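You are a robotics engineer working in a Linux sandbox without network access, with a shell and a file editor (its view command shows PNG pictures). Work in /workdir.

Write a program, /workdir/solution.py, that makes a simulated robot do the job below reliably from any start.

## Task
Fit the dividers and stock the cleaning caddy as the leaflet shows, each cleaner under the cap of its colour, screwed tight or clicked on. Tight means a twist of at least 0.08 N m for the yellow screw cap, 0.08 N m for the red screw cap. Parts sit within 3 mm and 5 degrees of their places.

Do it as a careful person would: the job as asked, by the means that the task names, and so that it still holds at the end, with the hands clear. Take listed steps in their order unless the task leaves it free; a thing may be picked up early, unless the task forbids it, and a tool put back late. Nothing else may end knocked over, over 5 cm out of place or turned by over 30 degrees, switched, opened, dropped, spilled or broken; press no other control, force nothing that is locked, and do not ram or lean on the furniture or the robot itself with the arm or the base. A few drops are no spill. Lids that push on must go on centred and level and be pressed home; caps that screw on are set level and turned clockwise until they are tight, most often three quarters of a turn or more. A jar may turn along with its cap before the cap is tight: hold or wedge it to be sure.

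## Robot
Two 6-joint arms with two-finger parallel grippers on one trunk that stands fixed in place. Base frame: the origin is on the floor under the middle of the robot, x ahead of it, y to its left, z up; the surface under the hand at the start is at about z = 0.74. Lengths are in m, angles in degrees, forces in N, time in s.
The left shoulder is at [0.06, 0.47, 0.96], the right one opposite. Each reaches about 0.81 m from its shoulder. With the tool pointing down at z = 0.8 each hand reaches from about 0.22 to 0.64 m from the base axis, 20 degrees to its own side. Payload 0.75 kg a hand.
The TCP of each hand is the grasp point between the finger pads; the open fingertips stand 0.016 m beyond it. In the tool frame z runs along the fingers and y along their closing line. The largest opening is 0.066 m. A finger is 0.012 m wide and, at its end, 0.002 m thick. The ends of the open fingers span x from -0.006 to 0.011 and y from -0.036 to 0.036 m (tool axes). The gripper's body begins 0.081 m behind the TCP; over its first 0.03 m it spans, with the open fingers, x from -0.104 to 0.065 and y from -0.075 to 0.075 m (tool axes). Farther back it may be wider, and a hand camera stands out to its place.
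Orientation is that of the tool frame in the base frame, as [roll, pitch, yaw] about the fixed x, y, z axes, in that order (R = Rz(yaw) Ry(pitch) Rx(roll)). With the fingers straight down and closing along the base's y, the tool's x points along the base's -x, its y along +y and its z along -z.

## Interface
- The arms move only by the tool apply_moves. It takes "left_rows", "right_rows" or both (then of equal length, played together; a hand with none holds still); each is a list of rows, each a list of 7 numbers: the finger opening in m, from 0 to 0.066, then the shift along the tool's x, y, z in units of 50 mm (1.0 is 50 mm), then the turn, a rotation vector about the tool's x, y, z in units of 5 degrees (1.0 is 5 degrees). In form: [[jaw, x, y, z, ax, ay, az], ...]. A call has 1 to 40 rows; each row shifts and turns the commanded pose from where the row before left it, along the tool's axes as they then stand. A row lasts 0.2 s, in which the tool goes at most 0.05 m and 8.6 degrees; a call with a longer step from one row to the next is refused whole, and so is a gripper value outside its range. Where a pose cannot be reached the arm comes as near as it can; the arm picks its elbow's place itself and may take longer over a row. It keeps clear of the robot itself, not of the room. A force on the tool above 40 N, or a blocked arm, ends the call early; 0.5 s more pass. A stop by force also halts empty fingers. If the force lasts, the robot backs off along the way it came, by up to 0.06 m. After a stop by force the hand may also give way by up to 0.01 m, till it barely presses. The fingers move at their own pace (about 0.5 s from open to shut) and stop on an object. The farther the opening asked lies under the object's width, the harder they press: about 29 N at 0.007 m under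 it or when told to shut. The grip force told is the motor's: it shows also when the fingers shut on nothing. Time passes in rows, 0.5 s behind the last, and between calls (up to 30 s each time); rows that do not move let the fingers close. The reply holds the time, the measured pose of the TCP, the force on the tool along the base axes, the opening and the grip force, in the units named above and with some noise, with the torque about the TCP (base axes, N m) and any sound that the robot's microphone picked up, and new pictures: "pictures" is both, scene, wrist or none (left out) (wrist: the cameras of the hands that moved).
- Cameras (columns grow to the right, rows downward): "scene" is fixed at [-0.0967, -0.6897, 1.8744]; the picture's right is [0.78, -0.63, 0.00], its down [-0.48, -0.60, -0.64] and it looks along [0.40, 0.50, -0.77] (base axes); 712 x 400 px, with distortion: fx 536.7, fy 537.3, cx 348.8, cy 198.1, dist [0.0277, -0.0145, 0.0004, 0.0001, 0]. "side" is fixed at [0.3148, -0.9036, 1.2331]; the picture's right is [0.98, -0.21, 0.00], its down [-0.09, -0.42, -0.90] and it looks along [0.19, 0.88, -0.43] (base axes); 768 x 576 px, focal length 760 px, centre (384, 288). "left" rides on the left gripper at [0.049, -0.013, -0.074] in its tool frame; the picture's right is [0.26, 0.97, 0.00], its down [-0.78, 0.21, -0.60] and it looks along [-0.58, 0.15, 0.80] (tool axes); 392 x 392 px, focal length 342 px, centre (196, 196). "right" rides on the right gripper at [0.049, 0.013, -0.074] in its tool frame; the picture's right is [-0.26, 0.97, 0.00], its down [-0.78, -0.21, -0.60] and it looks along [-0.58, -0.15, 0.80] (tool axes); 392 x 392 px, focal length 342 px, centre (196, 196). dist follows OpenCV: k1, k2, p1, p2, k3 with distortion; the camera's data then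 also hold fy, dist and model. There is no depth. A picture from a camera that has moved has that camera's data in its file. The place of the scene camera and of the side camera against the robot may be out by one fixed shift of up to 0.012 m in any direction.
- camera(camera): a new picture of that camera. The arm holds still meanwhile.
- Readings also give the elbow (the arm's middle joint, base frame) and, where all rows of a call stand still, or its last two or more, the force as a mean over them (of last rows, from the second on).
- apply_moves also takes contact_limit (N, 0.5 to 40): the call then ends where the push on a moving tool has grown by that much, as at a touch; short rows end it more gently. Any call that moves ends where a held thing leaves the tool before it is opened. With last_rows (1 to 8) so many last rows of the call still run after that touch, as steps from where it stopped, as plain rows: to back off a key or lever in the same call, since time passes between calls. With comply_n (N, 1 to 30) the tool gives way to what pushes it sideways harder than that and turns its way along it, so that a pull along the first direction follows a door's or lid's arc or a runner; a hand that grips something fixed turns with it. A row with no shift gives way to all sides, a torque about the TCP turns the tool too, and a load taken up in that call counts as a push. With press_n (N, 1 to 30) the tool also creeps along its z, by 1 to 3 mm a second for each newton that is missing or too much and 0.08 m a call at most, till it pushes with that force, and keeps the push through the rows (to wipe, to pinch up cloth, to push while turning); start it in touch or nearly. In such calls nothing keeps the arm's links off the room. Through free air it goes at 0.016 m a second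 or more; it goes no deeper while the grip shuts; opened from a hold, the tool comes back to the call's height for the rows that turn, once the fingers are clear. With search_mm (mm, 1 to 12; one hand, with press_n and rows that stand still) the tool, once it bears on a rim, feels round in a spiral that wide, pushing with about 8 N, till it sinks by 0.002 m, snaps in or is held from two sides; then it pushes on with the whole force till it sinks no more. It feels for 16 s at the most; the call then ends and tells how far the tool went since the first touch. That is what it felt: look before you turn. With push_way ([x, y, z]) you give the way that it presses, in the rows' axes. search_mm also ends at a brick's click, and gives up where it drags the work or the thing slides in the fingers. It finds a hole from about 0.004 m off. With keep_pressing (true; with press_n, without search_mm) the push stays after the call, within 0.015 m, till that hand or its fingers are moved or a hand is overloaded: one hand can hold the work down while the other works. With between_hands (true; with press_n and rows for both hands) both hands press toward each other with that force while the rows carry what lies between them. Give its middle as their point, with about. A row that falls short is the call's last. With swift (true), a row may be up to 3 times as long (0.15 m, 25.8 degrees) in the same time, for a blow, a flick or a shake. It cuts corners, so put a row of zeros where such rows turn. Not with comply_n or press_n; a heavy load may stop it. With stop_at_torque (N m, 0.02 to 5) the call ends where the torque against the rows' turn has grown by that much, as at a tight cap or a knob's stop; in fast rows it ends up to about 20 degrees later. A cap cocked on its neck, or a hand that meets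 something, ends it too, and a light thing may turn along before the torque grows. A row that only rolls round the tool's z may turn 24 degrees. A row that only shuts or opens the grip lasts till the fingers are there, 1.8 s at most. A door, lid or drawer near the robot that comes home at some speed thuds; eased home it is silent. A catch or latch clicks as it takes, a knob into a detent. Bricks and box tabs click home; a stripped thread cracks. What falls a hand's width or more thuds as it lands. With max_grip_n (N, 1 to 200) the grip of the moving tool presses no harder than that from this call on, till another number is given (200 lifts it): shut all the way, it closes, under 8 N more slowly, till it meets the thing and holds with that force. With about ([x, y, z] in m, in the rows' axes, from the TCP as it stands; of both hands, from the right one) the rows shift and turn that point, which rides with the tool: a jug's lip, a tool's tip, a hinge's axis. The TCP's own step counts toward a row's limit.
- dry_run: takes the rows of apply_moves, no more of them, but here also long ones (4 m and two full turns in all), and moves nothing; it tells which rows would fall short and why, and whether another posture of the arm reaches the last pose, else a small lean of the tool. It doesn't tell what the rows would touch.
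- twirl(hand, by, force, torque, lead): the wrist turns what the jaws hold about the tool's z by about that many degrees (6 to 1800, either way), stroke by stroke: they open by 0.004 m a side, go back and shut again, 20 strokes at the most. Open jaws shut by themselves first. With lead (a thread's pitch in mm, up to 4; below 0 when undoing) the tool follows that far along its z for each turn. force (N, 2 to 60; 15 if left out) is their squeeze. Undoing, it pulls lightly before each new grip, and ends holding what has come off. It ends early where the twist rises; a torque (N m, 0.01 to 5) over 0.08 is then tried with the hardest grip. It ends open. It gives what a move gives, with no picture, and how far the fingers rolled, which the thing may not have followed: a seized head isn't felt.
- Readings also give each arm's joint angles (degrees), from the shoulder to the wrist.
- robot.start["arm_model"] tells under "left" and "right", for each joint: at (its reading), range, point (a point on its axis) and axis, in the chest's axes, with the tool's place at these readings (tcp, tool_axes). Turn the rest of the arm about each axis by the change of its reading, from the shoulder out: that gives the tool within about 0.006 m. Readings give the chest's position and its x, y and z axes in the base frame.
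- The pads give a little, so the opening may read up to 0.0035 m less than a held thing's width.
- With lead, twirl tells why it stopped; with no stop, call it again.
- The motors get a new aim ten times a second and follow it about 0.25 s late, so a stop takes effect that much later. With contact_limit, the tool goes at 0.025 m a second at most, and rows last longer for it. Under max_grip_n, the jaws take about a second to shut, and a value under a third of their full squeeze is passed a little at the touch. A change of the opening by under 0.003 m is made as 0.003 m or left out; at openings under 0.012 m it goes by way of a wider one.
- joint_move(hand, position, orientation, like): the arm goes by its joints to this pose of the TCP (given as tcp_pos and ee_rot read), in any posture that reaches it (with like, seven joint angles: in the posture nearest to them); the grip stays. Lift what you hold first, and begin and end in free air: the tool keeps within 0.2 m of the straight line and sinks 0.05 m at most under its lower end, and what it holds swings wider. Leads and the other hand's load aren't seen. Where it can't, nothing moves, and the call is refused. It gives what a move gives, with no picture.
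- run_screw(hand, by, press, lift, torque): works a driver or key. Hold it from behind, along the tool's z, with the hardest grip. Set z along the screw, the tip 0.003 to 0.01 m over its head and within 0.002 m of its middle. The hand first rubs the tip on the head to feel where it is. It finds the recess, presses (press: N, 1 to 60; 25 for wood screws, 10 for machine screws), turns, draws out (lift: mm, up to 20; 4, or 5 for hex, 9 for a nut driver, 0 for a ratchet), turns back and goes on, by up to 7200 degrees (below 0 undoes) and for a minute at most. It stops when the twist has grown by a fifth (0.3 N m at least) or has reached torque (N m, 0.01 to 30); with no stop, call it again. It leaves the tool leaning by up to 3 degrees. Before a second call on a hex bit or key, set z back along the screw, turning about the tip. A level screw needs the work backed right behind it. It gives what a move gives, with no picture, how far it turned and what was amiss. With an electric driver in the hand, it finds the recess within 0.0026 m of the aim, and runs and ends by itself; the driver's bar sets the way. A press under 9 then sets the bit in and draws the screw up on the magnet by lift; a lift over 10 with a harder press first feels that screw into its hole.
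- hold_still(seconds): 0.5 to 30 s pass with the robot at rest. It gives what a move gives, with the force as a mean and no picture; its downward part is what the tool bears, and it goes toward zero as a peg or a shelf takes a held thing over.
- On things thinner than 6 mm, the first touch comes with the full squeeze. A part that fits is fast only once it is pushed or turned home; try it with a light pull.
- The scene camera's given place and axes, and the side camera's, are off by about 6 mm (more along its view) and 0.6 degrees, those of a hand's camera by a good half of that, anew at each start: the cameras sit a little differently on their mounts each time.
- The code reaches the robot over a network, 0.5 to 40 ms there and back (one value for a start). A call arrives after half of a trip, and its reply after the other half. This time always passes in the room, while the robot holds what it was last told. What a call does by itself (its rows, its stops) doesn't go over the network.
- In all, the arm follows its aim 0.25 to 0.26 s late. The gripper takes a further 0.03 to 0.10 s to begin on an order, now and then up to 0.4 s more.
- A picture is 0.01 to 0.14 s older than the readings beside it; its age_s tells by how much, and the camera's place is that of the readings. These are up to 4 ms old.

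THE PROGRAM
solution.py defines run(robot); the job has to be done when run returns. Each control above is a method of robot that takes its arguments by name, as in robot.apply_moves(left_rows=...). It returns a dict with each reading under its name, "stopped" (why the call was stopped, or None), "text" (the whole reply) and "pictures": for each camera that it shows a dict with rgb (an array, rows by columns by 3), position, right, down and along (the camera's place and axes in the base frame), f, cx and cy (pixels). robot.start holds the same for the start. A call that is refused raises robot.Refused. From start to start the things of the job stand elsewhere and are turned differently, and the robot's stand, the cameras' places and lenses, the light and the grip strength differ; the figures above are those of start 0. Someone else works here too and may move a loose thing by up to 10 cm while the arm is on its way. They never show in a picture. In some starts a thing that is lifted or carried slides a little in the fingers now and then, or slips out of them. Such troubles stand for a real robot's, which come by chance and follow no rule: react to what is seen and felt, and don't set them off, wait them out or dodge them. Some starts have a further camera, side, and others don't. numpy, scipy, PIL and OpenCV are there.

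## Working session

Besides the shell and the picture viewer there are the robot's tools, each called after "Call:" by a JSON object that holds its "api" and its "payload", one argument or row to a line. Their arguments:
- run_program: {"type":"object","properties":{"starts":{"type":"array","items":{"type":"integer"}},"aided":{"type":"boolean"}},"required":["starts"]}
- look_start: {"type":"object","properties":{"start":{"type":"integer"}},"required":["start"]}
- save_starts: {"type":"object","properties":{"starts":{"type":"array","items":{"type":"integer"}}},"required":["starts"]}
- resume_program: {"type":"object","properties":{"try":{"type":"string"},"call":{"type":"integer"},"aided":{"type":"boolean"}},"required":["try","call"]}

Start 0 reads:
t: 0.0
left_tcp_pos: [0.3229, 0.1424, 1.0281]
left_ee_rot: [179.2, -0.6, 179.8]
left_contact_force: [-0.1, -0.4, -1.1]
left_wrist_torque: [0.04, 0.02, 0.02]
left_grip_width: 0.066
left_grasp_force: 0.1
left_joint angles: [51.2, 12.7, 0.0, 79.6, 0.0, 88.7, 51.0]
left_elbow: [0.1381, 0.3729, 1.24]
right_tcp_pos: [0.3897, -0.2229, 1.0326]
right_ee_rot: [-179.5, -0.7, -179.8]
right_contact_force: [-0.4, 0.0, -0.3]
right_wrist_torque: [0.0, -0.01, -0.01]
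right_grip_width: 0.066
right_grasp_force: 0.0
right_joint angles: [36.8, 11.0, 0.0, 81.1, 0.1, 88.8, 36.6]
right_elbow: [0.152, -0.401, 1.2428]
chest position: [-0.0, 0.0, 0.96]
chest axes: [[1.0, 0.0, 0.0], [0.0, 1.0, 0.0], [0.0, 0.0, 1.0]]
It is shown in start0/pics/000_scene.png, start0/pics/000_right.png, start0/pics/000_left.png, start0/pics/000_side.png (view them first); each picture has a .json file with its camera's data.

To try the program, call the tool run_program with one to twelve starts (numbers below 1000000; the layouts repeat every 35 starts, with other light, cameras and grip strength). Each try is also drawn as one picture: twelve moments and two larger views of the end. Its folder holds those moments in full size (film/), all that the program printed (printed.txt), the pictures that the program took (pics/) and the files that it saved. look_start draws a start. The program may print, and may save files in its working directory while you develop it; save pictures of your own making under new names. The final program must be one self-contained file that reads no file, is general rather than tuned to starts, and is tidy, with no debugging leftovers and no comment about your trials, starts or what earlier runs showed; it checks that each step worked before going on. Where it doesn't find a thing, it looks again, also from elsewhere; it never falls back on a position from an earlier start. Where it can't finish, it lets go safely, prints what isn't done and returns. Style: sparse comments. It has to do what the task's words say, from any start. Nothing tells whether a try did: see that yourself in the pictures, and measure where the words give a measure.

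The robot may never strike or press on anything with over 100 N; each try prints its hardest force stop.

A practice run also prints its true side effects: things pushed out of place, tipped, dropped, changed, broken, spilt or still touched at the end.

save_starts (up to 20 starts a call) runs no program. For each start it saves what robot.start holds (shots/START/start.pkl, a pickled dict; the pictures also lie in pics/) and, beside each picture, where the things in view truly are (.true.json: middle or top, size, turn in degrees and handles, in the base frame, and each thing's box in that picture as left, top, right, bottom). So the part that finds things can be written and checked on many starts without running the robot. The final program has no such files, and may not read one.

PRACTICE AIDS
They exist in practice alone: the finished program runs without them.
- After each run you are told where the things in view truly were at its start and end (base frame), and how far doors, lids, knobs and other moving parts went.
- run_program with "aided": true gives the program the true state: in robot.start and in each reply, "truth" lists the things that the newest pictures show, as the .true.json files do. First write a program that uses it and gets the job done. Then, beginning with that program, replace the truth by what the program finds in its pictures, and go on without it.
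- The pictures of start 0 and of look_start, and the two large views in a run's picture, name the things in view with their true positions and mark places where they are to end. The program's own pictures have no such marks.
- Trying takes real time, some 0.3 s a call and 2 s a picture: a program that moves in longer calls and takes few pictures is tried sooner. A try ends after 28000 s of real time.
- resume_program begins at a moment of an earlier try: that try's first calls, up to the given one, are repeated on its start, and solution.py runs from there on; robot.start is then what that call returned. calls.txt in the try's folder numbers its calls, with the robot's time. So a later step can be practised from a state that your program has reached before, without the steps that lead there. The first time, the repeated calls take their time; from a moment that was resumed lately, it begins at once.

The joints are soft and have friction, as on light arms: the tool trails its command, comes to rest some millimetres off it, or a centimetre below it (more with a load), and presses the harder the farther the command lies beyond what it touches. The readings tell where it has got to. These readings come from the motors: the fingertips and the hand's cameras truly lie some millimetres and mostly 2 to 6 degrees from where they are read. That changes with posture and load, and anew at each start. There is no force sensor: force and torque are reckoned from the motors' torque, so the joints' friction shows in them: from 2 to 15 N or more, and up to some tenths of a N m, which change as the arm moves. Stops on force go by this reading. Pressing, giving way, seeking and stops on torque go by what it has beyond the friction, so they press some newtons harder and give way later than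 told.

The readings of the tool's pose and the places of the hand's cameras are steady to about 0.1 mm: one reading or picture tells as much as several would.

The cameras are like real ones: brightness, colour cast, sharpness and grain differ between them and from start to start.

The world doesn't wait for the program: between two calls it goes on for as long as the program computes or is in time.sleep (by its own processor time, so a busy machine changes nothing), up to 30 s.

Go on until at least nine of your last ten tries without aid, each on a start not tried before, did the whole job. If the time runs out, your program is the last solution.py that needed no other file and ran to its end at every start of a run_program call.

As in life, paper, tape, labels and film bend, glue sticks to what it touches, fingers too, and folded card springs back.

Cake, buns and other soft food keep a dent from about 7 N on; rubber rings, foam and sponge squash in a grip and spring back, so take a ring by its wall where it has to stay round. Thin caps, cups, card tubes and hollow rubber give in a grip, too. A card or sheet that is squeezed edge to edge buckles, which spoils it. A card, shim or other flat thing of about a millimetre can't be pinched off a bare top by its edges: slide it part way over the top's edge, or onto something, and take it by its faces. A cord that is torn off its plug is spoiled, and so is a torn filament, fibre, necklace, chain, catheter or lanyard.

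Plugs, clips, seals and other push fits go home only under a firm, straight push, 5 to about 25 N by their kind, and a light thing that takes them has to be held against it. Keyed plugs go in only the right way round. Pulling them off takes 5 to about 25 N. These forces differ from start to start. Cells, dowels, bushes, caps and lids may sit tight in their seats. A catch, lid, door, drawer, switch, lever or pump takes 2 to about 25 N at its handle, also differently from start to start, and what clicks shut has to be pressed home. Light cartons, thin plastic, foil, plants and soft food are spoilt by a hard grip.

```bash
cd /workdir; ls -laR . | head -60; cat start0/pics/*.json | head -150; nproc; free -g; python3 -c "import numpy, scipy, cv2, PIL; print(numpy.__version__, scipy.__version__, cv2.__version__, PIL.__version__)"; python3 --version
```

```text
.:
total 16
drwxr-xr-x  4 agent agent 4096 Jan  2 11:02 .
drwxr-xr-x 22 root  root  4096 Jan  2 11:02 ..
drwxr-xr-x  2 agent agent 4096 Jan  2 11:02 pics
drwxr-xr-x  3 agent agent 4096 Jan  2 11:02 start0

./pics:
total 8
drwxr-xr-x 2 agent agent 4096 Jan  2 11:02 .
drwxr-xr-x 4 agent agent 4096 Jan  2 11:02 ..

./start0:
total 12
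drwxr-xr-x 3 agent agent 4096 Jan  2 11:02 .
drwxr-xr-x 4 agent agent 4096 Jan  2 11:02 ..
drwxr-xr-x 2 agent agent 4096 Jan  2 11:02 pics

./start0/pics:
total 1648
drwxr-xr-x 2 agent agent   4096 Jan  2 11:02 .
drwxr-xr-x 3 agent agent   4096 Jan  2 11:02 ..
-rw-r--r-- 1 agent agent    196 Jan  1  1970 000_left.json
-rw-r--r-- 1 agent agent 243646 Jan  1  1970 000_left.png
-rw-r--r-- 1 agent agent    200 Jan  1  1970 000_right.json
-rw-r--r-- 1 agent agent 201221 Jan  1  1970 000_right.png
-rw-r--r-- 1 agent agent    277 Jan  1  1970 000_scene.json
-rw-r--r-- 1 agent agent 448164 Jan  1  1970 000_scene.png
-rw-r--r-- 1 agent agent    199 Jan  1  1970 000_side.json
-rw-r--r-- 1 agent agent 760250 Jan  1  1970 000_side.png
{"position": [0.2759, 0.1273, 1.1022], "right": [-0.2541, 0.967, 0.0177], "down": [0.7828, 0.1949, 0.591], "along": [0.5681, 0.1641, -0.8065], "f": 341.6, "cx": 196.0, "cy": 196.0, "age_s": 0.085}{"position": [0.3425, -0.2097, 1.1077], "right": [0.2508, 0.968, -0.0106], "down": [0.7851, -0.1969, 0.5872], "along": [0.5663, -0.1556, -0.8094], "f": 341.6, "cx": 196.0, "cy": 196.0, "age_s": 0.085}{"position": [-0.0967, -0.6897, 1.8744], "right": [0.7783, -0.6279, 0.0], "down": [-0.4824, -0.5979, -0.6402], "along": [0.402, 0.4983, -0.7682], "f": 536.7, "cx": 348.8, "cy": 198.1, "fy": 537.3, "dist": [0.0277, -0.0145, 0.0004, 0.0001, 0], "model": "radial", "age_s": 0.078}{"position": [0.3148, -0.9036, 1.2331], "right": [0.9787, -0.2053, 0.0], "down": [-0.0882, -0.4204, -0.9031], "along": [0.1854, 0.8838, -0.4295], "f": 760.5, "cx": 384.0, "cy": 288.0, "age_s": 0.091}2
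               total        used        free      shared  buff/cache   available
Mem:               3           0           3           0           0           3
Swap:              0           0           0
2.3.5 1.16.1 4.12.0 12.3.0
Python 3.13.15
```

View /workdir/start0/pics/000_scene.png

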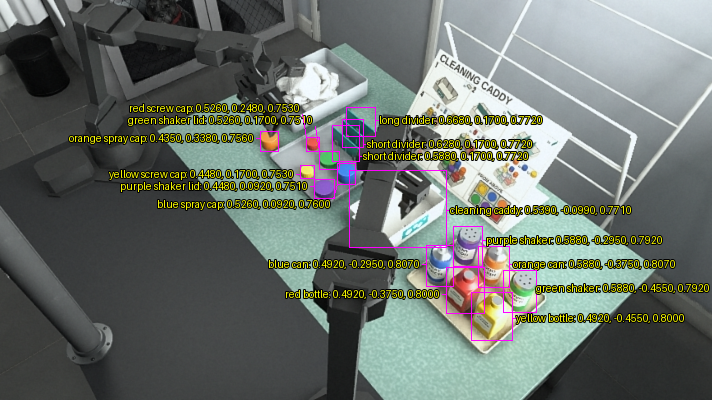

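View /workdir/start0/pics/000_side.png

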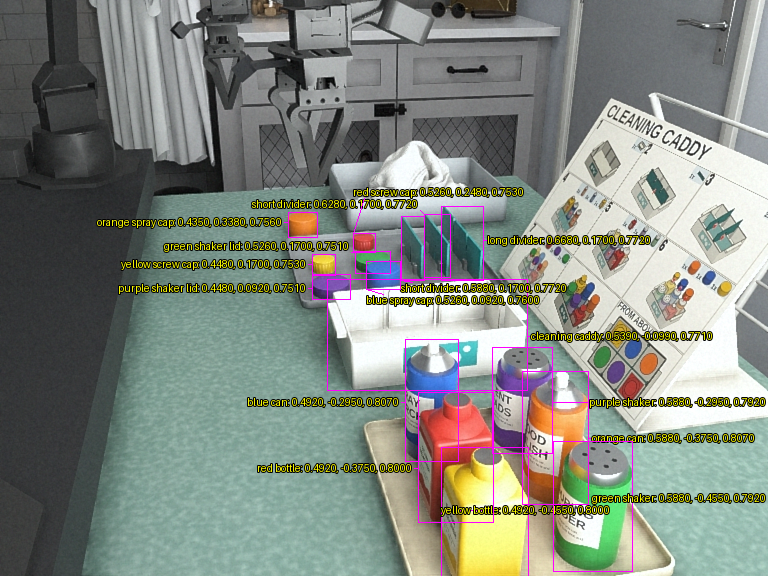

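View /workdir/start0/pics/000_left.png

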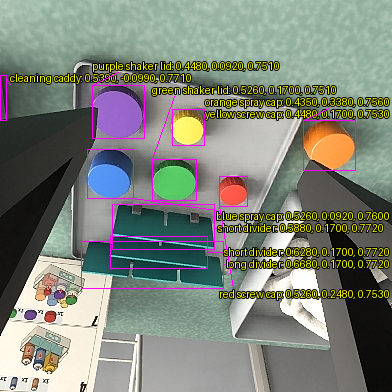

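View /workdir/start0/pics/000_right.png

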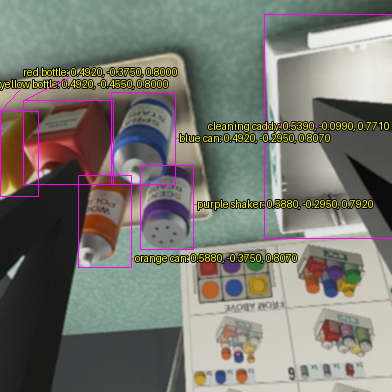

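Call:
{"api": "save_starts", "payload": {
  "starts": [0,1,2,3,4,5,6,7,8,9,10,11,12,13,14,15,16,17,18,19]
}}

```text
shots/0: start.pkl, pics/000_scene.true.json, pics/000_right.true.json, pics/000_left.true.json, pics/000_side.true.json
shots/1: start.pkl, pics/000_scene.true.json, pics/000_right.true.json, pics/000_left.true.json, pics/000_side.true.json
shots/2: start.pkl, pics/000_scene.true.json, pics/000_right.true.json, pics/000_left.true.json, pics/000_side.true.json
shots/3: start.pkl, pics/000_scene.true.json, pics/000_right.true.json, pics/000_left.true.json, pics/000_side.true.json
shots/4: start.pkl, pics/000_scene.true.json, pics/000_right.true.json, pics/000_left.true.json, pics/000_side.true.json
shots/5: start.pkl, pics/000_scene.true.json, pics/000_right.true.json, pics/000_left.true.json, pics/000_side.true.json
shots/6: start.pkl, pics/000_scene.true.json, pics/000_right.true.json, pics/000_left.true.json, pics/000_side.true.json
shots/7: start.pkl, pics/000_scene.true.json, pics/000_right.true.json, pics/000_left.true.json, pics/000_side.true.json
shots/8: start.pkl, pics/000_scene.true.json, pics/000_right.true.json, pics/000_left.true.json, pics/000_side.true.json
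shots/9: start.pkl, pics/000_scene.true.json, pics/000_right.true.json, pics/000_left.true.json, pics/000_side.true.json
shots/10: start.pkl, pics/000_scene.true.json, pics/000_right.true.json, pics/000_left.true.json, pics/000_side.true.json
shots/11: start.pkl, pics/000_scene.true.json, pics/000_right.true.json, pics/000_left.true.json, pics/000_side.true.json
shots/12: start.pkl, pics/000_scene.true.json, pics/000_right.true.json, pics/000_left.true.json, pics/000_side.true.json
shots/13: start.pkl, pics/000_scene.true.json, pics/000_right.true.json, pics/000_left.true.json, pics/000_side.true.json
shots/14: start.pkl, pics/000_scene.true.json, pics/000_right.true.json, pics/000_left.true.json, pics/000_side.true.json
shots/15: start.pkl, pics/000_scene.true.json, pics/000_right.true.json, pics/000_left.true.json, pics/000_side.true.json
shots/16: start.pkl, pics/000_scene.true.json, pics/000_right.true.json, pics/000_left.true.json, pics/000_side.true.json
shots/17: start.pkl, pics/000_scene.true.json, pics/000_right.true.json, pics/000_left.true.json, pics/000_side.true.json
shots/18: start.pkl, pics/000_scene.true.json, pics/000_right.true.json, pics/000_left.true.json, pics/000_side.true.json
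shots/19: start.pkl, pics/000_scene.true.json, pics/000_right.true.json, pics/000_left.true.json, pics/000_side.true.json
```

```bash
cd /workdir; ls; ls shots/0 shots/0/pics; cat shots/0/pics/*scene*.true.json
```

```text
pics
shots
start0
shots/0:
pics
start.pkl

shots/0/pics:
000_left.json
000_left.png
000_left.true.json
000_right.json
000_right.png
000_right.true.json
000_scene.json
000_scene.png
000_scene.true.json
000_side.json
000_side.png
000_side.true.json
{"time_s": 0.0, "things": [{"name": "cleaning caddy", "centre": [0.539, -0.099, 0.771], "size": [0.234, 0.139, 0.062], "yaw": 0.0, "tilt": 0, "foot_top_z": [0.74, 0.802], "box": [349, 170, 446, 247]}, {"name": "long divider", "centre": [0.668, 0.17, 0.772], "size": [0.202, 0.003, 0.056], "yaw": -90.0, "tilt": 0, "foot_top_z": [0.744, 0.8], "box": [346, 107, 375, 136]}, {"name": "short divider", "centre": [0.628, 0.17, 0.772], "size": [0.131, 0.003, 0.056], "yaw": -90.0, "tilt": 0, "foot_top_z": [0.744, 0.8], "box": [342, 119, 363, 147]}, {"name": "short divider", "centre": [0.588, 0.17, 0.772], "size": [0.131, 0.003, 0.056], "yaw": -90.0, "tilt": 0, "foot_top_z": [0.744, 0.8], "box": [332, 125, 359, 161]}, {"name": "yellow bottle", "centre": [0.492, -0.455, 0.8], "size": [0.054, 0.054, 0.112], "yaw": -90.0, "tilt": 0, "foot_top_z": [0.744, 0.856], "box": [471, 292, 512, 340]}, {"name": "blue can", "centre": [0.492, -0.295, 0.807], "size": [0.05, 0.05, 0.126], "yaw": -90.0, "tilt": 0, "foot_top_z": [0.744, 0.87], "box": [426, 245, 453, 286]}, {"name": "orange can", "centre": [0.588, -0.375, 0.807], "size": [0.05, 0.05, 0.126], "yaw": -90.0, "tilt": 0, "foot_top_z": [0.744, 0.87], "box": [478, 246, 509, 287]}, {"name": "green shaker", "centre": [0.588, -0.455, 0.792], "size": [0.054, 0.054, 0.096], "yaw": -90.0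, "tilt": 0, "foot_top_z": [0.744, 0.84], "box": [503, 270, 536, 312]}, {"name": "purple shaker", "centre": [0.588, -0.295, 0.792], "size": [0.054, 0.054, 0.096], "yaw": -90.0, "tilt": 0, "foot_top_z": [0.744, 0.84], "box": [453, 226, 482, 266]}, {"name": "red bottle", "centre": [0.492, -0.375, 0.8], "size": [0.054, 0.054, 0.112], "yaw": -90.0, "tilt": 0, "foot_top_z": [0.744, 0.856], "box": [446, 267, 484, 313]}, {"name": "yellow screw cap", "centre": [0.448, 0.17, 0.753], "size": [0.036, 0.036, 0.019], "yaw": -90.0, "tilt": 0, "foot_top_z": [0.744, 0.763], "box": [300, 165, 314, 178]}, {"name": "blue spray cap", "centre": [0.526, 0.092, 0.76], "size": [0.05, 0.05, 0.032], "yaw": -90.0, "tilt": 0, "foot_top_z": [0.744, 0.776], "box": [337, 163, 355, 184]}, {"name": "orange spray cap", "centre": [0.435, 0.338, 0.756], "size": [0.05, 0.05, 0.032], "yaw": -67.0, "tilt": 0, "foot_top_z": [0.74, 0.772], "box": [260, 131, 278, 151]}, {"name": "green shaker lid", "centre": [0.526, 0.17, 0.751], "size": [0.055, 0.055, 0.015], "yaw": -90.0, "tilt": 0, "foot_top_z": [0.744, 0.759], "box": [319, 151, 339, 169]}, {"name": "purple shaker lid", "centre": [0.448, 0.092, 0.751], "size": [0.055, 0.055, 0.015], "yaw": -90.0, "tilt": 0, "foot_top_z": [0.744, 0.759], "box": [314, 179, 334, 198]}, {"name": "red screw cap", "centre": [0.526, 0.248, 0.753], "size": [0.036, 0.036, 0.019], "yaw": -90.0, "tilt": 0, "foot_top_z": [0.744, 0.763], "box": [306, 137, 319, 151]}]}
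```

Call:
{"api": "save_starts", "payload": {
  "starts": [20,21,22,23,24,25,26,27,28,29,30,31,32,33,34,35,36,37]
}}

```text
shots/20: start.pkl, pics/000_scene.true.json, pics/000_right.true.json, pics/000_left.true.json, pics/000_side.true.json
shots/21: start.pkl, pics/000_scene.true.json, pics/000_right.true.json, pics/000_left.true.json, pics/000_side.true.json
shots/22: start.pkl, pics/000_scene.true.json, pics/000_right.true.json, pics/000_left.true.json, pics/000_side.true.json
shots/23: start.pkl, pics/000_scene.true.json, pics/000_right.true.json, pics/000_left.true.json, pics/000_side.true.json
shots/24: start.pkl, pics/000_scene.true.json, pics/000_right.true.json, pics/000_left.true.json, pics/000_side.true.json
shots/25: start.pkl, pics/000_scene.true.json, pics/000_right.true.json, pics/000_left.true.json, pics/000_side.true.json
shots/26: start.pkl, pics/000_scene.true.json, pics/000_right.true.json, pics/000_left.true.json, pics/000_side.true.json
shots/27: start.pkl, pics/000_scene.true.json, pics/000_right.true.json, pics/000_left.true.json, pics/000_side.true.json
shots/28: start.pkl, pics/000_scene.true.json, pics/000_right.true.json, pics/000_left.true.json, pics/000_side.true.json
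shots/29: start.pkl, pics/000_scene.true.json, pics/000_right.true.json, pics/000_left.true.json, pics/000_side.true.json
shots/30: start.pkl, pics/000_scene.true.json, pics/000_right.true.json, pics/000_left.true.json, pics/000_side.true.json
shots/31: start.pkl, pics/000_scene.true.json, pics/000_right.true.json, pics/000_left.true.json, pics/000_side.true.json
shots/32: start.pkl, pics/000_scene.true.json, pics/000_right.true.json, pics/000_left.true.json, pics/000_side.true.json
shots/33: start.pkl, pics/000_scene.true.json, pics/000_right.true.json, pics/000_left.true.json, pics/000_side.true.json
shots/34: start.pkl, pics/000_scene.true.json, pics/000_right.true.json, pics/000_left.true.json, pics/000_side.true.json
shots/35: start.pkl, pics/000_scene.true.json, pics/000_right.true.json, pics/000_left.true.json, pics/000_side.true.json
shots/36: start.pkl, pics/000_scene.true.json, pics/000_right.true.json, pics/000_left.true.json, pics/000_side.true.json
shots/37: start.pkl, pics/000_scene.true.json, pics/000_right.true.json, pics/000_left.true.json, pics/000_side.true.json
```

```bash
cd /workdir; python3 -c "
import pickle
s=pickle.load(open('shots/0/start.pkl','rb'))
for k,v in s.items():
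    if k=='pictures':
        for c,p in v.items(): print(c,{a:(b.shape if a=='rgb' else b) for a,b in p.items()})
    else: print(k,':',v)
"
mkdir -p v
python3 -c "
from PIL import Image
im=Image.open('shots/0/pics/000_side.png').crop((500,80,768,440)).resize((268*4,360*4),Image.LANCZOS); im.save('v/leaf0.png')
"
```

```text
stopped : None
text : t: 0.0
left_tcp_pos: [0.3229, 0.1424, 1.0281]
left_ee_rot: [179.2, -0.6, 179.8]
left_contact_force: [-0.1, -0.4, -1.1]
left_wrist_torque: [0.04, 0.02, 0.02]
left_grip_width: 0.066
left_grasp_force: 0.1
left_joint angles: [51.2, 12.7, 0.0, 79.6, 0.0, 88.7, 51.0]
left_elbow: [0.1381, 0.3729, 1.24]
right_tcp_pos: [0.3897, -0.2229, 1.0326]
right_ee_rot: [-179.5, -0.7, -179.8]
right_contact_force: [-0.4, 0.0, -0.3]
right_wrist_torque: [0.0, -0.01, -0.01]
right_grip_width: 0.066
right_grasp_force: 0.0
right_joint angles: [36.8, 11.0, 0.0, 81.1, 0.1, 88.8, 36.6]
right_elbow: [0.152, -0.401, 1.2428]
chest position: [-0.0, 0.0, 0.96]
chest axes: [[1.0, 0.0, 0.0], [0.0, 1.0, 0.0], [0.0, 0.0, 1.0]]
t : 0.0
left_tcp_pos : [0.3229, 0.1424, 1.0281]
left_ee_rot : [179.2, -0.6, 179.8]
left_contact_force : [-0.1, -0.4, -1.1]
left_wrist_torque : [0.04, 0.02, 0.02]
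left_grip_width : 0.066
left_grasp_force : 0.1
left_joint angles : [51.2, 12.7, 0.0, 79.6, 0.0, 88.7, 51.0]
left_elbow : [0.1381, 0.3729, 1.24]
right_tcp_pos : [0.3897, -0.2229, 1.0326]
right_ee_rot : [-179.5, -0.7, -179.8]
right_contact_force : [-0.4, 0.0, -0.3]
right_wrist_torque : [0.0, -0.01, -0.01]
right_grip_width : 0.066
right_grasp_force : 0.0
right_joint angles : [36.8, 11.0, 0.0, 81.1, 0.1, 88.8, 36.6]
right_elbow : [0.152, -0.401, 1.2428]
chest position : [-0.0, 0.0, 0.96]
chest axes : [[1.0, 0.0, 0.0], [0.0, 1.0, 0.0], [0.0, 0.0, 1.0]]
scene {'position': array([-0.0967, -0.6897,  1.8744]), 'right': array([ 0.7783, -0.6279,  0.    ]), 'down': array([-0.4824, -0.5979, -0.6402]), 'along': array([ 0.402 ,  0.4983, -0.7682]), 'f': 536.7, 'cx': 348.8, 'cy': 198.1, 'fy': 537.3, 'dist': array([ 0.0277, -0.0145,  0.0004,  0.0001,  0.    ]), 'model': 'radial', 'age_s': 0.078, 'rgb': (400, 712, 3)}
right {'position': array([ 0.3425, -0.2097,  1.1077]), 'right': array([ 0.2508,  0.968 , -0.0106]), 'down': array([ 0.7851, -0.1969,  0.5872]), 'along': array([ 0.5663, -0.1556, -0.8094]), 'f': 341.6, 'cx': 196.0, 'cy': 196.0, 'age_s': 0.085, 'rgb': (392, 392, 3)}
left {'position': array([0.2759, 0.1273, 1.1022]), 'right': array([-0.2541,  0.967 ,  0.0177]), 'down': array([0.7828, 0.1949, 0.591 ]), 'along': array([ 0.5681,  0.1641, -0.8065]), 'f': 341.6, 'cx': 196.0, 'cy': 196.0, 'age_s': 0.085, 'rgb': (392, 392, 3)}
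side {'position': array([ 0.3148, -0.9036,  1.2331]), 'right': array([ 0.9787, -0.2053,  0.    ]), 'down': array([-0.0882, -0.4204, -0.9031]), 'along': array([ 0.1854,  0.8838, -0.4295]), 'f': 760.5, 'cx': 384.0, 'cy': 288.0, 'age_s': 0.091, 'rgb': (576, 768, 3)}
arm_model : {'left': {'at': [51.24, 12.66, 0.01, 79.64, 0.0, 88.71, 51.0], 'range': [[-175.0, 175.0], [-104.0, 70.0], [0.0, 0.0], [2.0, 178.0], [-175.0, 175.0], [-105.0, 126.0], [-175.0, 175.0]], 'point': [[0.06, 0.47, -0.048], [0.06, 0.47, 0.0], [0.06, 0.47, 0.0], [0.1375, 0.3734, 0.2797], [0.2627, 0.2176, 0.2716], [0.3252, 0.1397, 0.2676], [0.3241, 0.1411, 0.1629]], 'axis': [[0.0, 0.0, -1.0], [0.7797, 0.6261, 0.0], [0.0, 0.0, 0.0], [0.7797, 0.6261, 0.0], [-0.6256, 0.7791, 0.0401], [0.7797, 0.6261, 0.0], [0.011, -0.0138, 0.9998]], 'slides': [False, False, False, False, False, False, False], 'tcp': [0.3231, 0.1424, 0.0679], 'tool_axes': [[-0.9999, 0.0032, 0.0103], [0.0033, 0.9999, 0.0137], [-0.0102, 0.0138, -0.9999]]}, 'right': {'at': [36.83, 10.96, 0.0, 81.12, 0.07, 88.84, 36.57], 'range': [[-175.0, 175.0], [-104.0, 70.0], [0.0, 0.0], [2.0, 178.0], [-175.0, 175.0], [-105.0, 126.0], [-175.0, 175.0]], 'point': [[0.06, -0.47, -0.0481], [0.06, -0.47, 0.0], [0.06, -0.47, 0.0], [0.1525, -0.4008, 0.2832], [0.3124, -0.281, 0.2759], [0.3924, -0.2211, 0.2723], [0.391, -0.222, 0.1676]], 'axis': [[0.0, 0.0, 1.0], [-0.5994, 0.8004, 0.0], [0.0, 0.0, 0.0], [-0.5994, 0.8004, 0.0], [0.7999, 0.599, -0.0363], [-0.5994, 0.8005, 0.0012], [-0.0136, -0.0087, -0.9999]], 'slides': [False, False, False, False, False, False, False], 'tcp': [0.3898, -0.2228, 0.0726], 'tool_axes': [[-0.9999, -0.0036, 0.0129], [-0.0037, 1.0, -0.0086], [-0.0128, -0.0087, -0.9999]]}}
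```

View /workdir/v/leaf0.png

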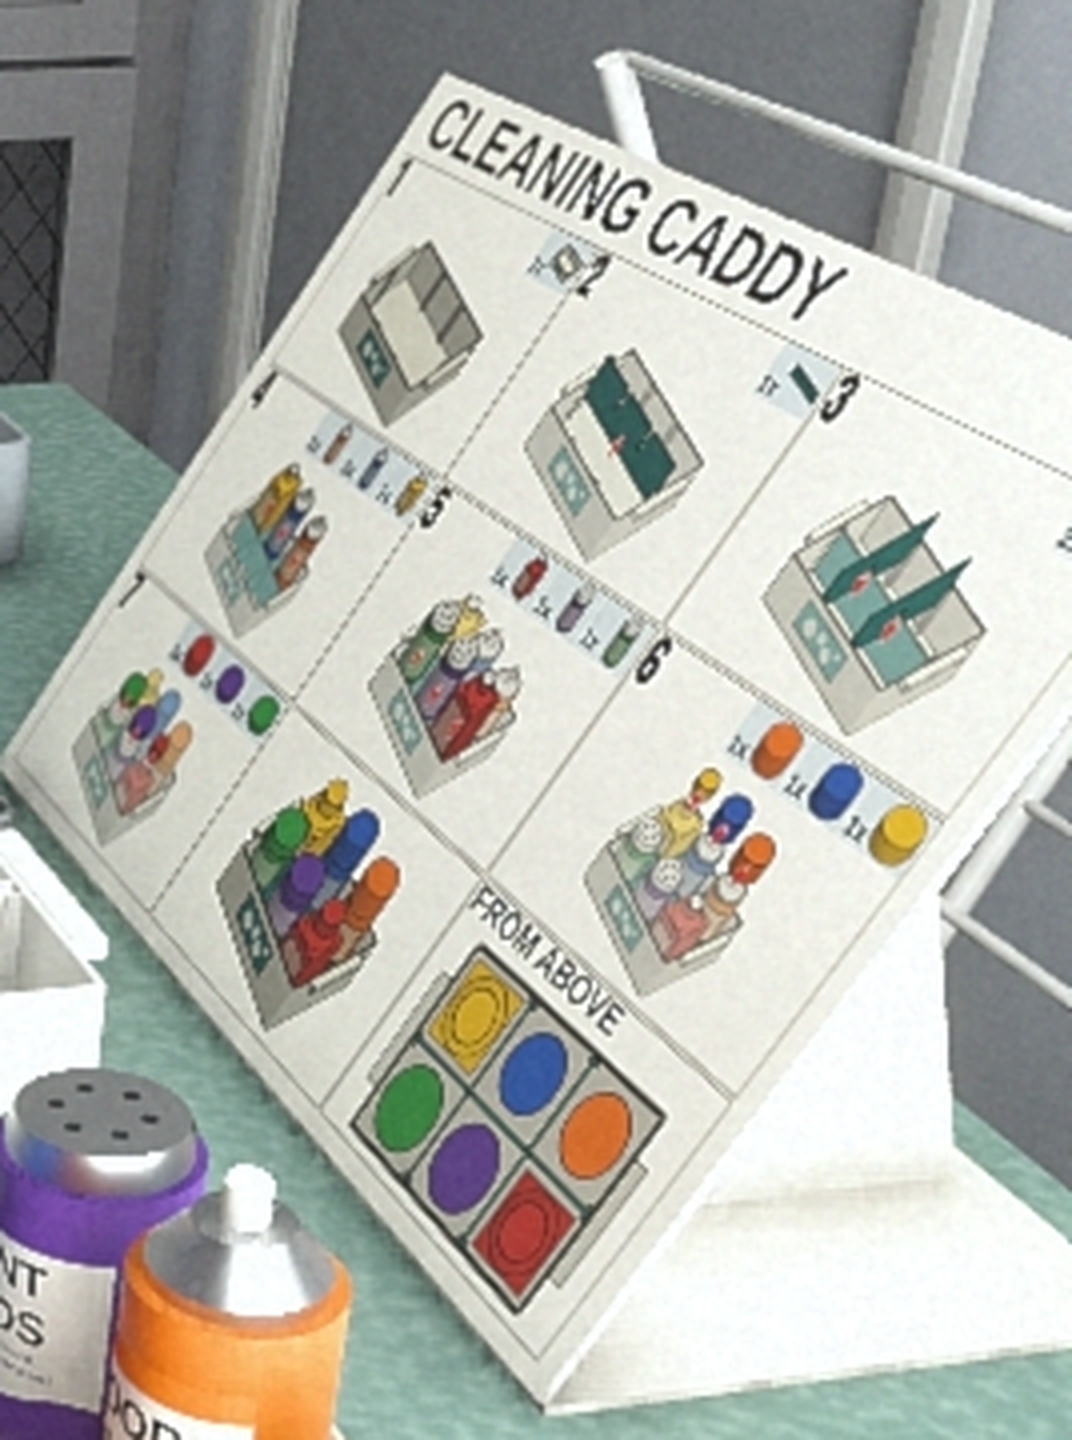

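```bash
cd /workdir; cat > truth.py <<'E'
import json,glob,pickle,numpy as np
def truth(s):
    T=[];seen=set()
    for f in sorted(glob.glob(f'shots/{s}/pics/*.true.json')):
        for t in json.load(open(f))['things']:
            k=(t['name'],tuple(t['centre']))
            if k not in seen: seen.add(k);T.append(t)
    return T
def start(s): return pickle.load(open(f'shots/{s}/start.pkl','rb'))
E
python3 -c "
from truth import *
for s in range(38):
    T=truth(s);S=start(s)
    c=[t for t in T if 'caddy' in t['name']][0]
    print(s,len(T),list(S['pictures']),'caddy',c['centre'],c['yaw'],c['size'],S['pictures']['scene']['rgb'].shape, np.round(S['pictures']['scene']['position'],2), S['chest position'])
"
python3 -c "
from PIL import Image
for k in range(2):
  W=Image.new('RGB',(712*3,400*4))
  for i in range(12):
    W.paste(Image.open(f'shots/{i+12*k}/pics/000_scene.png'),(712*(i%3),400*(i//3)))
  W.save(f'v/scenes{k}.png')
"
```

```text
0 16 ['scene', 'right', 'left', 'side'] caddy [0.539, -0.099, 0.771] 0.0 [0.234, 0.139, 0.062] (400, 712, 3) [-0.1  -0.69  1.87] [-0.0, 0.0, 0.96]
1 16 ['scene', 'right', 'left', 'side'] caddy [0.561, -0.128, 0.771] 16.0 [0.234, 0.139, 0.062] (400, 712, 3) [0.29 0.47 1.58] [-0.0, 0.0001, 0.96]
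2 16 ['scene', 'right', 'left', 'side'] caddy [0.52, -0.1, 0.771] -90.0 [0.234, 0.139, 0.062] (400, 712, 3) [0.22 0.52 1.56] [-0.0, 0.0001, 0.96]
3 16 ['scene', 'right', 'left', 'side'] caddy [0.547, -0.112, 0.771] -15.0 [0.234, 0.139, 0.062] (400, 712, 3) [ 0.3  -0.79  1.47] [0.0001, -0.0001, 0.96]
4 16 ['scene', 'right', 'left', 'side'] caddy [0.52, -0.06, 0.771] 173.0 [0.234, 0.139, 0.062] (400, 712, 3) [-0.04  0.96  2.12] [0.0001, -0.0, 0.9599]
5 16 ['scene', 'right', 'left', 'side'] caddy [0.459, -0.1, 0.771] 100.0 [0.234, 0.139, 0.062] (400, 712, 3) [0.04 0.72 1.66] [0.0001, -0.0001, 0.9601]
6 16 ['scene', 'right', 'left', 'side'] caddy [0.505, -0.151, 0.771] -94.0 [0.234, 0.139, 0.062] (400, 712, 3) [0.31 0.38 1.62] [-0.0001, 0.0001, 0.9599]
7 16 ['scene', 'right', 'left', 'side'] caddy [0.511, -0.09, 0.771] -89.0 [0.234, 0.139, 0.062] (400, 712, 3) [ 0.24 -0.83  1.39] [-0.0001, -0.0001, 0.9603]
8 16 ['scene', 'right', 'left', 'side'] caddy [0.505, -0.108, 0.771] -140.0 [0.234, 0.139, 0.062] (400, 712, 3) [0.42 0.67 1.41] [0.0002, -0.0, 0.9601]
9 16 ['scene', 'right', 'left', 'side'] caddy [0.574, -0.128, 0.771] -7.0 [0.234, 0.139, 0.062] (400, 712, 3) [0.31 0.57 1.48] [0.0001, 0.0001, 0.9601]
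10 16 ['scene', 'right', 'left', 'side'] caddy [0.487, -0.075, 0.771] 165.0 [0.234, 0.139, 0.062] (400, 712, 3) [0.79 0.57 1.5 ] [0.0001, -0.0, 0.9601]
11 16 ['scene', 'right', 'left', 'side'] caddy [0.55, -0.137, 0.771] -14.0 [0.234, 0.139, 0.062] (400, 712, 3) [0.18 0.4  1.73] [0.0001, 0.0, 0.96]
12 16 ['scene', 'right', 'left', 'side'] caddy [0.482, -0.072, 0.771] 162.0 [0.234, 0.139, 0.062] (400, 712, 3) [0.21 0.37 1.64] [0.0, 0.0, 0.96]
13 16 ['scene', 'right', 'left', 'side'] caddy [0.543, -0.077, 0.771] -177.0 [0.234, 0.139, 0.062] (400, 712, 3) [-0.29 -0.77  1.64] [0.0001, 0.0001, 0.9599]
14 16 ['scene', 'right', 'left', 'side'] caddy [0.472, -0.09, 0.771] -167.0 [0.234, 0.139, 0.062] (400, 712, 3) [0.3  0.58 1.47] [-0.0001, -0.0001, 0.9598]
15 16 ['scene', 'right', 'left', 'side'] caddy [0.454, -0.174, 0.771] -19.0 [0.234, 0.139, 0.062] (400, 712, 3) [0.02 0.62 1.83] [-0.0001, -0.0, 0.9598]
16 16 ['scene', 'right', 'left', 'side'] caddy [0.52, -0.143, 0.771] -175.0 [0.234, 0.139, 0.062] (400, 712, 3) [0.23 0.36 1.65] [-0.0001, 0.0001, 0.96]
17 16 ['scene', 'right', 'left', 'side'] caddy [0.467, -0.075, 0.771] -172.0 [0.234, 0.139, 0.062] (400, 712, 3) [ 0.29 -0.74  1.49] [0.0, 0.0, 0.96]
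18 16 ['scene', 'right', 'left', 'side'] caddy [0.446, -0.108, 0.771] 85.0 [0.234, 0.139, 0.062] (400, 712, 3) [0.27 0.5  1.65] [-0.0001, 0.0001, 0.96]
19 16 ['scene', 'right', 'left', 'side'] caddy [0.442, -0.112, 0.771] 17.0 [0.234, 0.139, 0.062] (400, 712, 3) [ 0.08 -0.48  1.72] [0.0, -0.0, 0.96]
20 16 ['scene', 'right', 'left', 'side'] caddy [0.548, -0.123, 0.771] -16.0 [0.234, 0.139, 0.062] (400, 712, 3) [-0.13  0.82  1.96] [-0.0001, 0.0001, 0.9599]
21 16 ['scene', 'right', 'left', 'side'] caddy [0.484, -0.049, 0.771] 175.0 [0.234, 0.139, 0.062] (400, 712, 3) [ 0.11 -0.73  1.39] [0.0, -0.0001, 0.9602]
22 16 ['scene', 'right', 'left', 'side'] caddy [0.559, -0.096, 0.771] 4.0 [0.234, 0.139, 0.062] (400, 712, 3) [0.29 0.42 1.62] [-0.0, 0.0, 0.96]
23 16 ['scene', 'right', 'left', 'side'] caddy [0.54, -0.116, 0.771] -169.0 [0.234, 0.139, 0.062] (400, 712, 3) [-0.19  0.78  2.15] [0.0001, -0.0001, 0.96]
24 16 ['scene', 'right', 'left', 'side'] caddy [0.509, -0.106, 0.771] -95.0 [0.234, 0.139, 0.062] (400, 712, 3) [ 0.3  -0.76  1.49] [-0.0001, 0.0001, 0.9601]
25 16 ['scene', 'right', 'left', 'side'] caddy [0.515, -0.082, 0.771] -162.0 [0.234, 0.139, 0.062] (400, 712, 3) [0.08 0.79 1.66] [-0.0001, 0.0002, 0.96]
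26 16 ['scene', 'right', 'left', 'side'] caddy [0.553, -0.112, 0.771] -14.0 [0.234, 0.139, 0.062] (400, 712, 3) [-0.28 -0.86  2.16] [0.0001, 0.0001, 0.9599]
27 16 ['scene', 'right', 'left', 'side'] caddy [0.504, -0.113, 0.771] 165.0 [0.234, 0.139, 0.062] (400, 712, 3) [ 0.11 -0.74  1.72] [-0.0001, 0.0001, 0.96]
28 16 ['scene', 'right', 'left', 'side'] caddy [0.555, -0.136, 0.771] 171.0 [0.234, 0.139, 0.062] (400, 712, 3) [0.99 0.48 1.45] [-0.0, 0.0002, 0.96]
29 16 ['scene', 'right', 'left', 'side'] caddy [0.448, -0.096, 0.771] -148.0 [0.234, 0.139, 0.062] (400, 712, 3) [0.17 0.66 1.77] [0.0001, -0.0001, 0.96]
30 16 ['scene', 'right', 'left', 'side'] caddy [0.52, -0.1, 0.771] -90.0 [0.234, 0.139, 0.062] (400, 712, 3) [ 0.25 -0.68  1.53] [-0.0001, -0.0001, 0.9599]
31 16 ['scene', 'right', 'left', 'side'] caddy [0.448, -0.124, 0.771] -172.0 [0.234, 0.139, 0.062] (400, 712, 3) [0.08 0.72 1.67] [0.0, 0.0, 0.96]
32 16 ['scene', 'right', 'left', 'side'] caddy [0.46, -0.081, 0.771] -18.0 [0.234, 0.139, 0.062] (400, 712, 3) [0.68 0.79 1.85] [0.0002, 0.0, 0.96]
33 16 ['scene', 'right', 'left', 'side'] caddy [0.491, -0.093, 0.771] 155.0 [0.234, 0.139, 0.062] (400, 712, 3) [ 0.08 -0.77  1.38] [-0.0001, -0.0001, 0.96]
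34 16 ['scene', 'right', 'left', 'side'] caddy [0.485, -0.114, 0.771] -169.0 [0.234, 0.139, 0.062] (400, 712, 3) [ 0.23 -0.82  1.69] [0.0, -0.0001, 0.9598]
35 16 ['scene', 'right', 'left', 'side'] caddy [0.539, -0.099, 0.771] 0.0 [0.234, 0.139, 0.062] (400, 712, 3) [-0.34  1.47  2.24] [0.0002, -0.0001, 0.96]
36 16 ['scene', 'right', 'left', 'side'] caddy [0.561, -0.128, 0.771] 16.0 [0.234, 0.139, 0.062] (400, 712, 3) [0.25 0.46 1.58] [0.0001, -0.0001, 0.96]
37 16 ['scene', 'right', 'left', 'side'] caddy [0.52, -0.1, 0.771] -90.0 [0.234, 0.139, 0.062] (400, 712, 3) [ 0.29 -0.68  1.56] [-0.0001, 0.0, 0.96]
```

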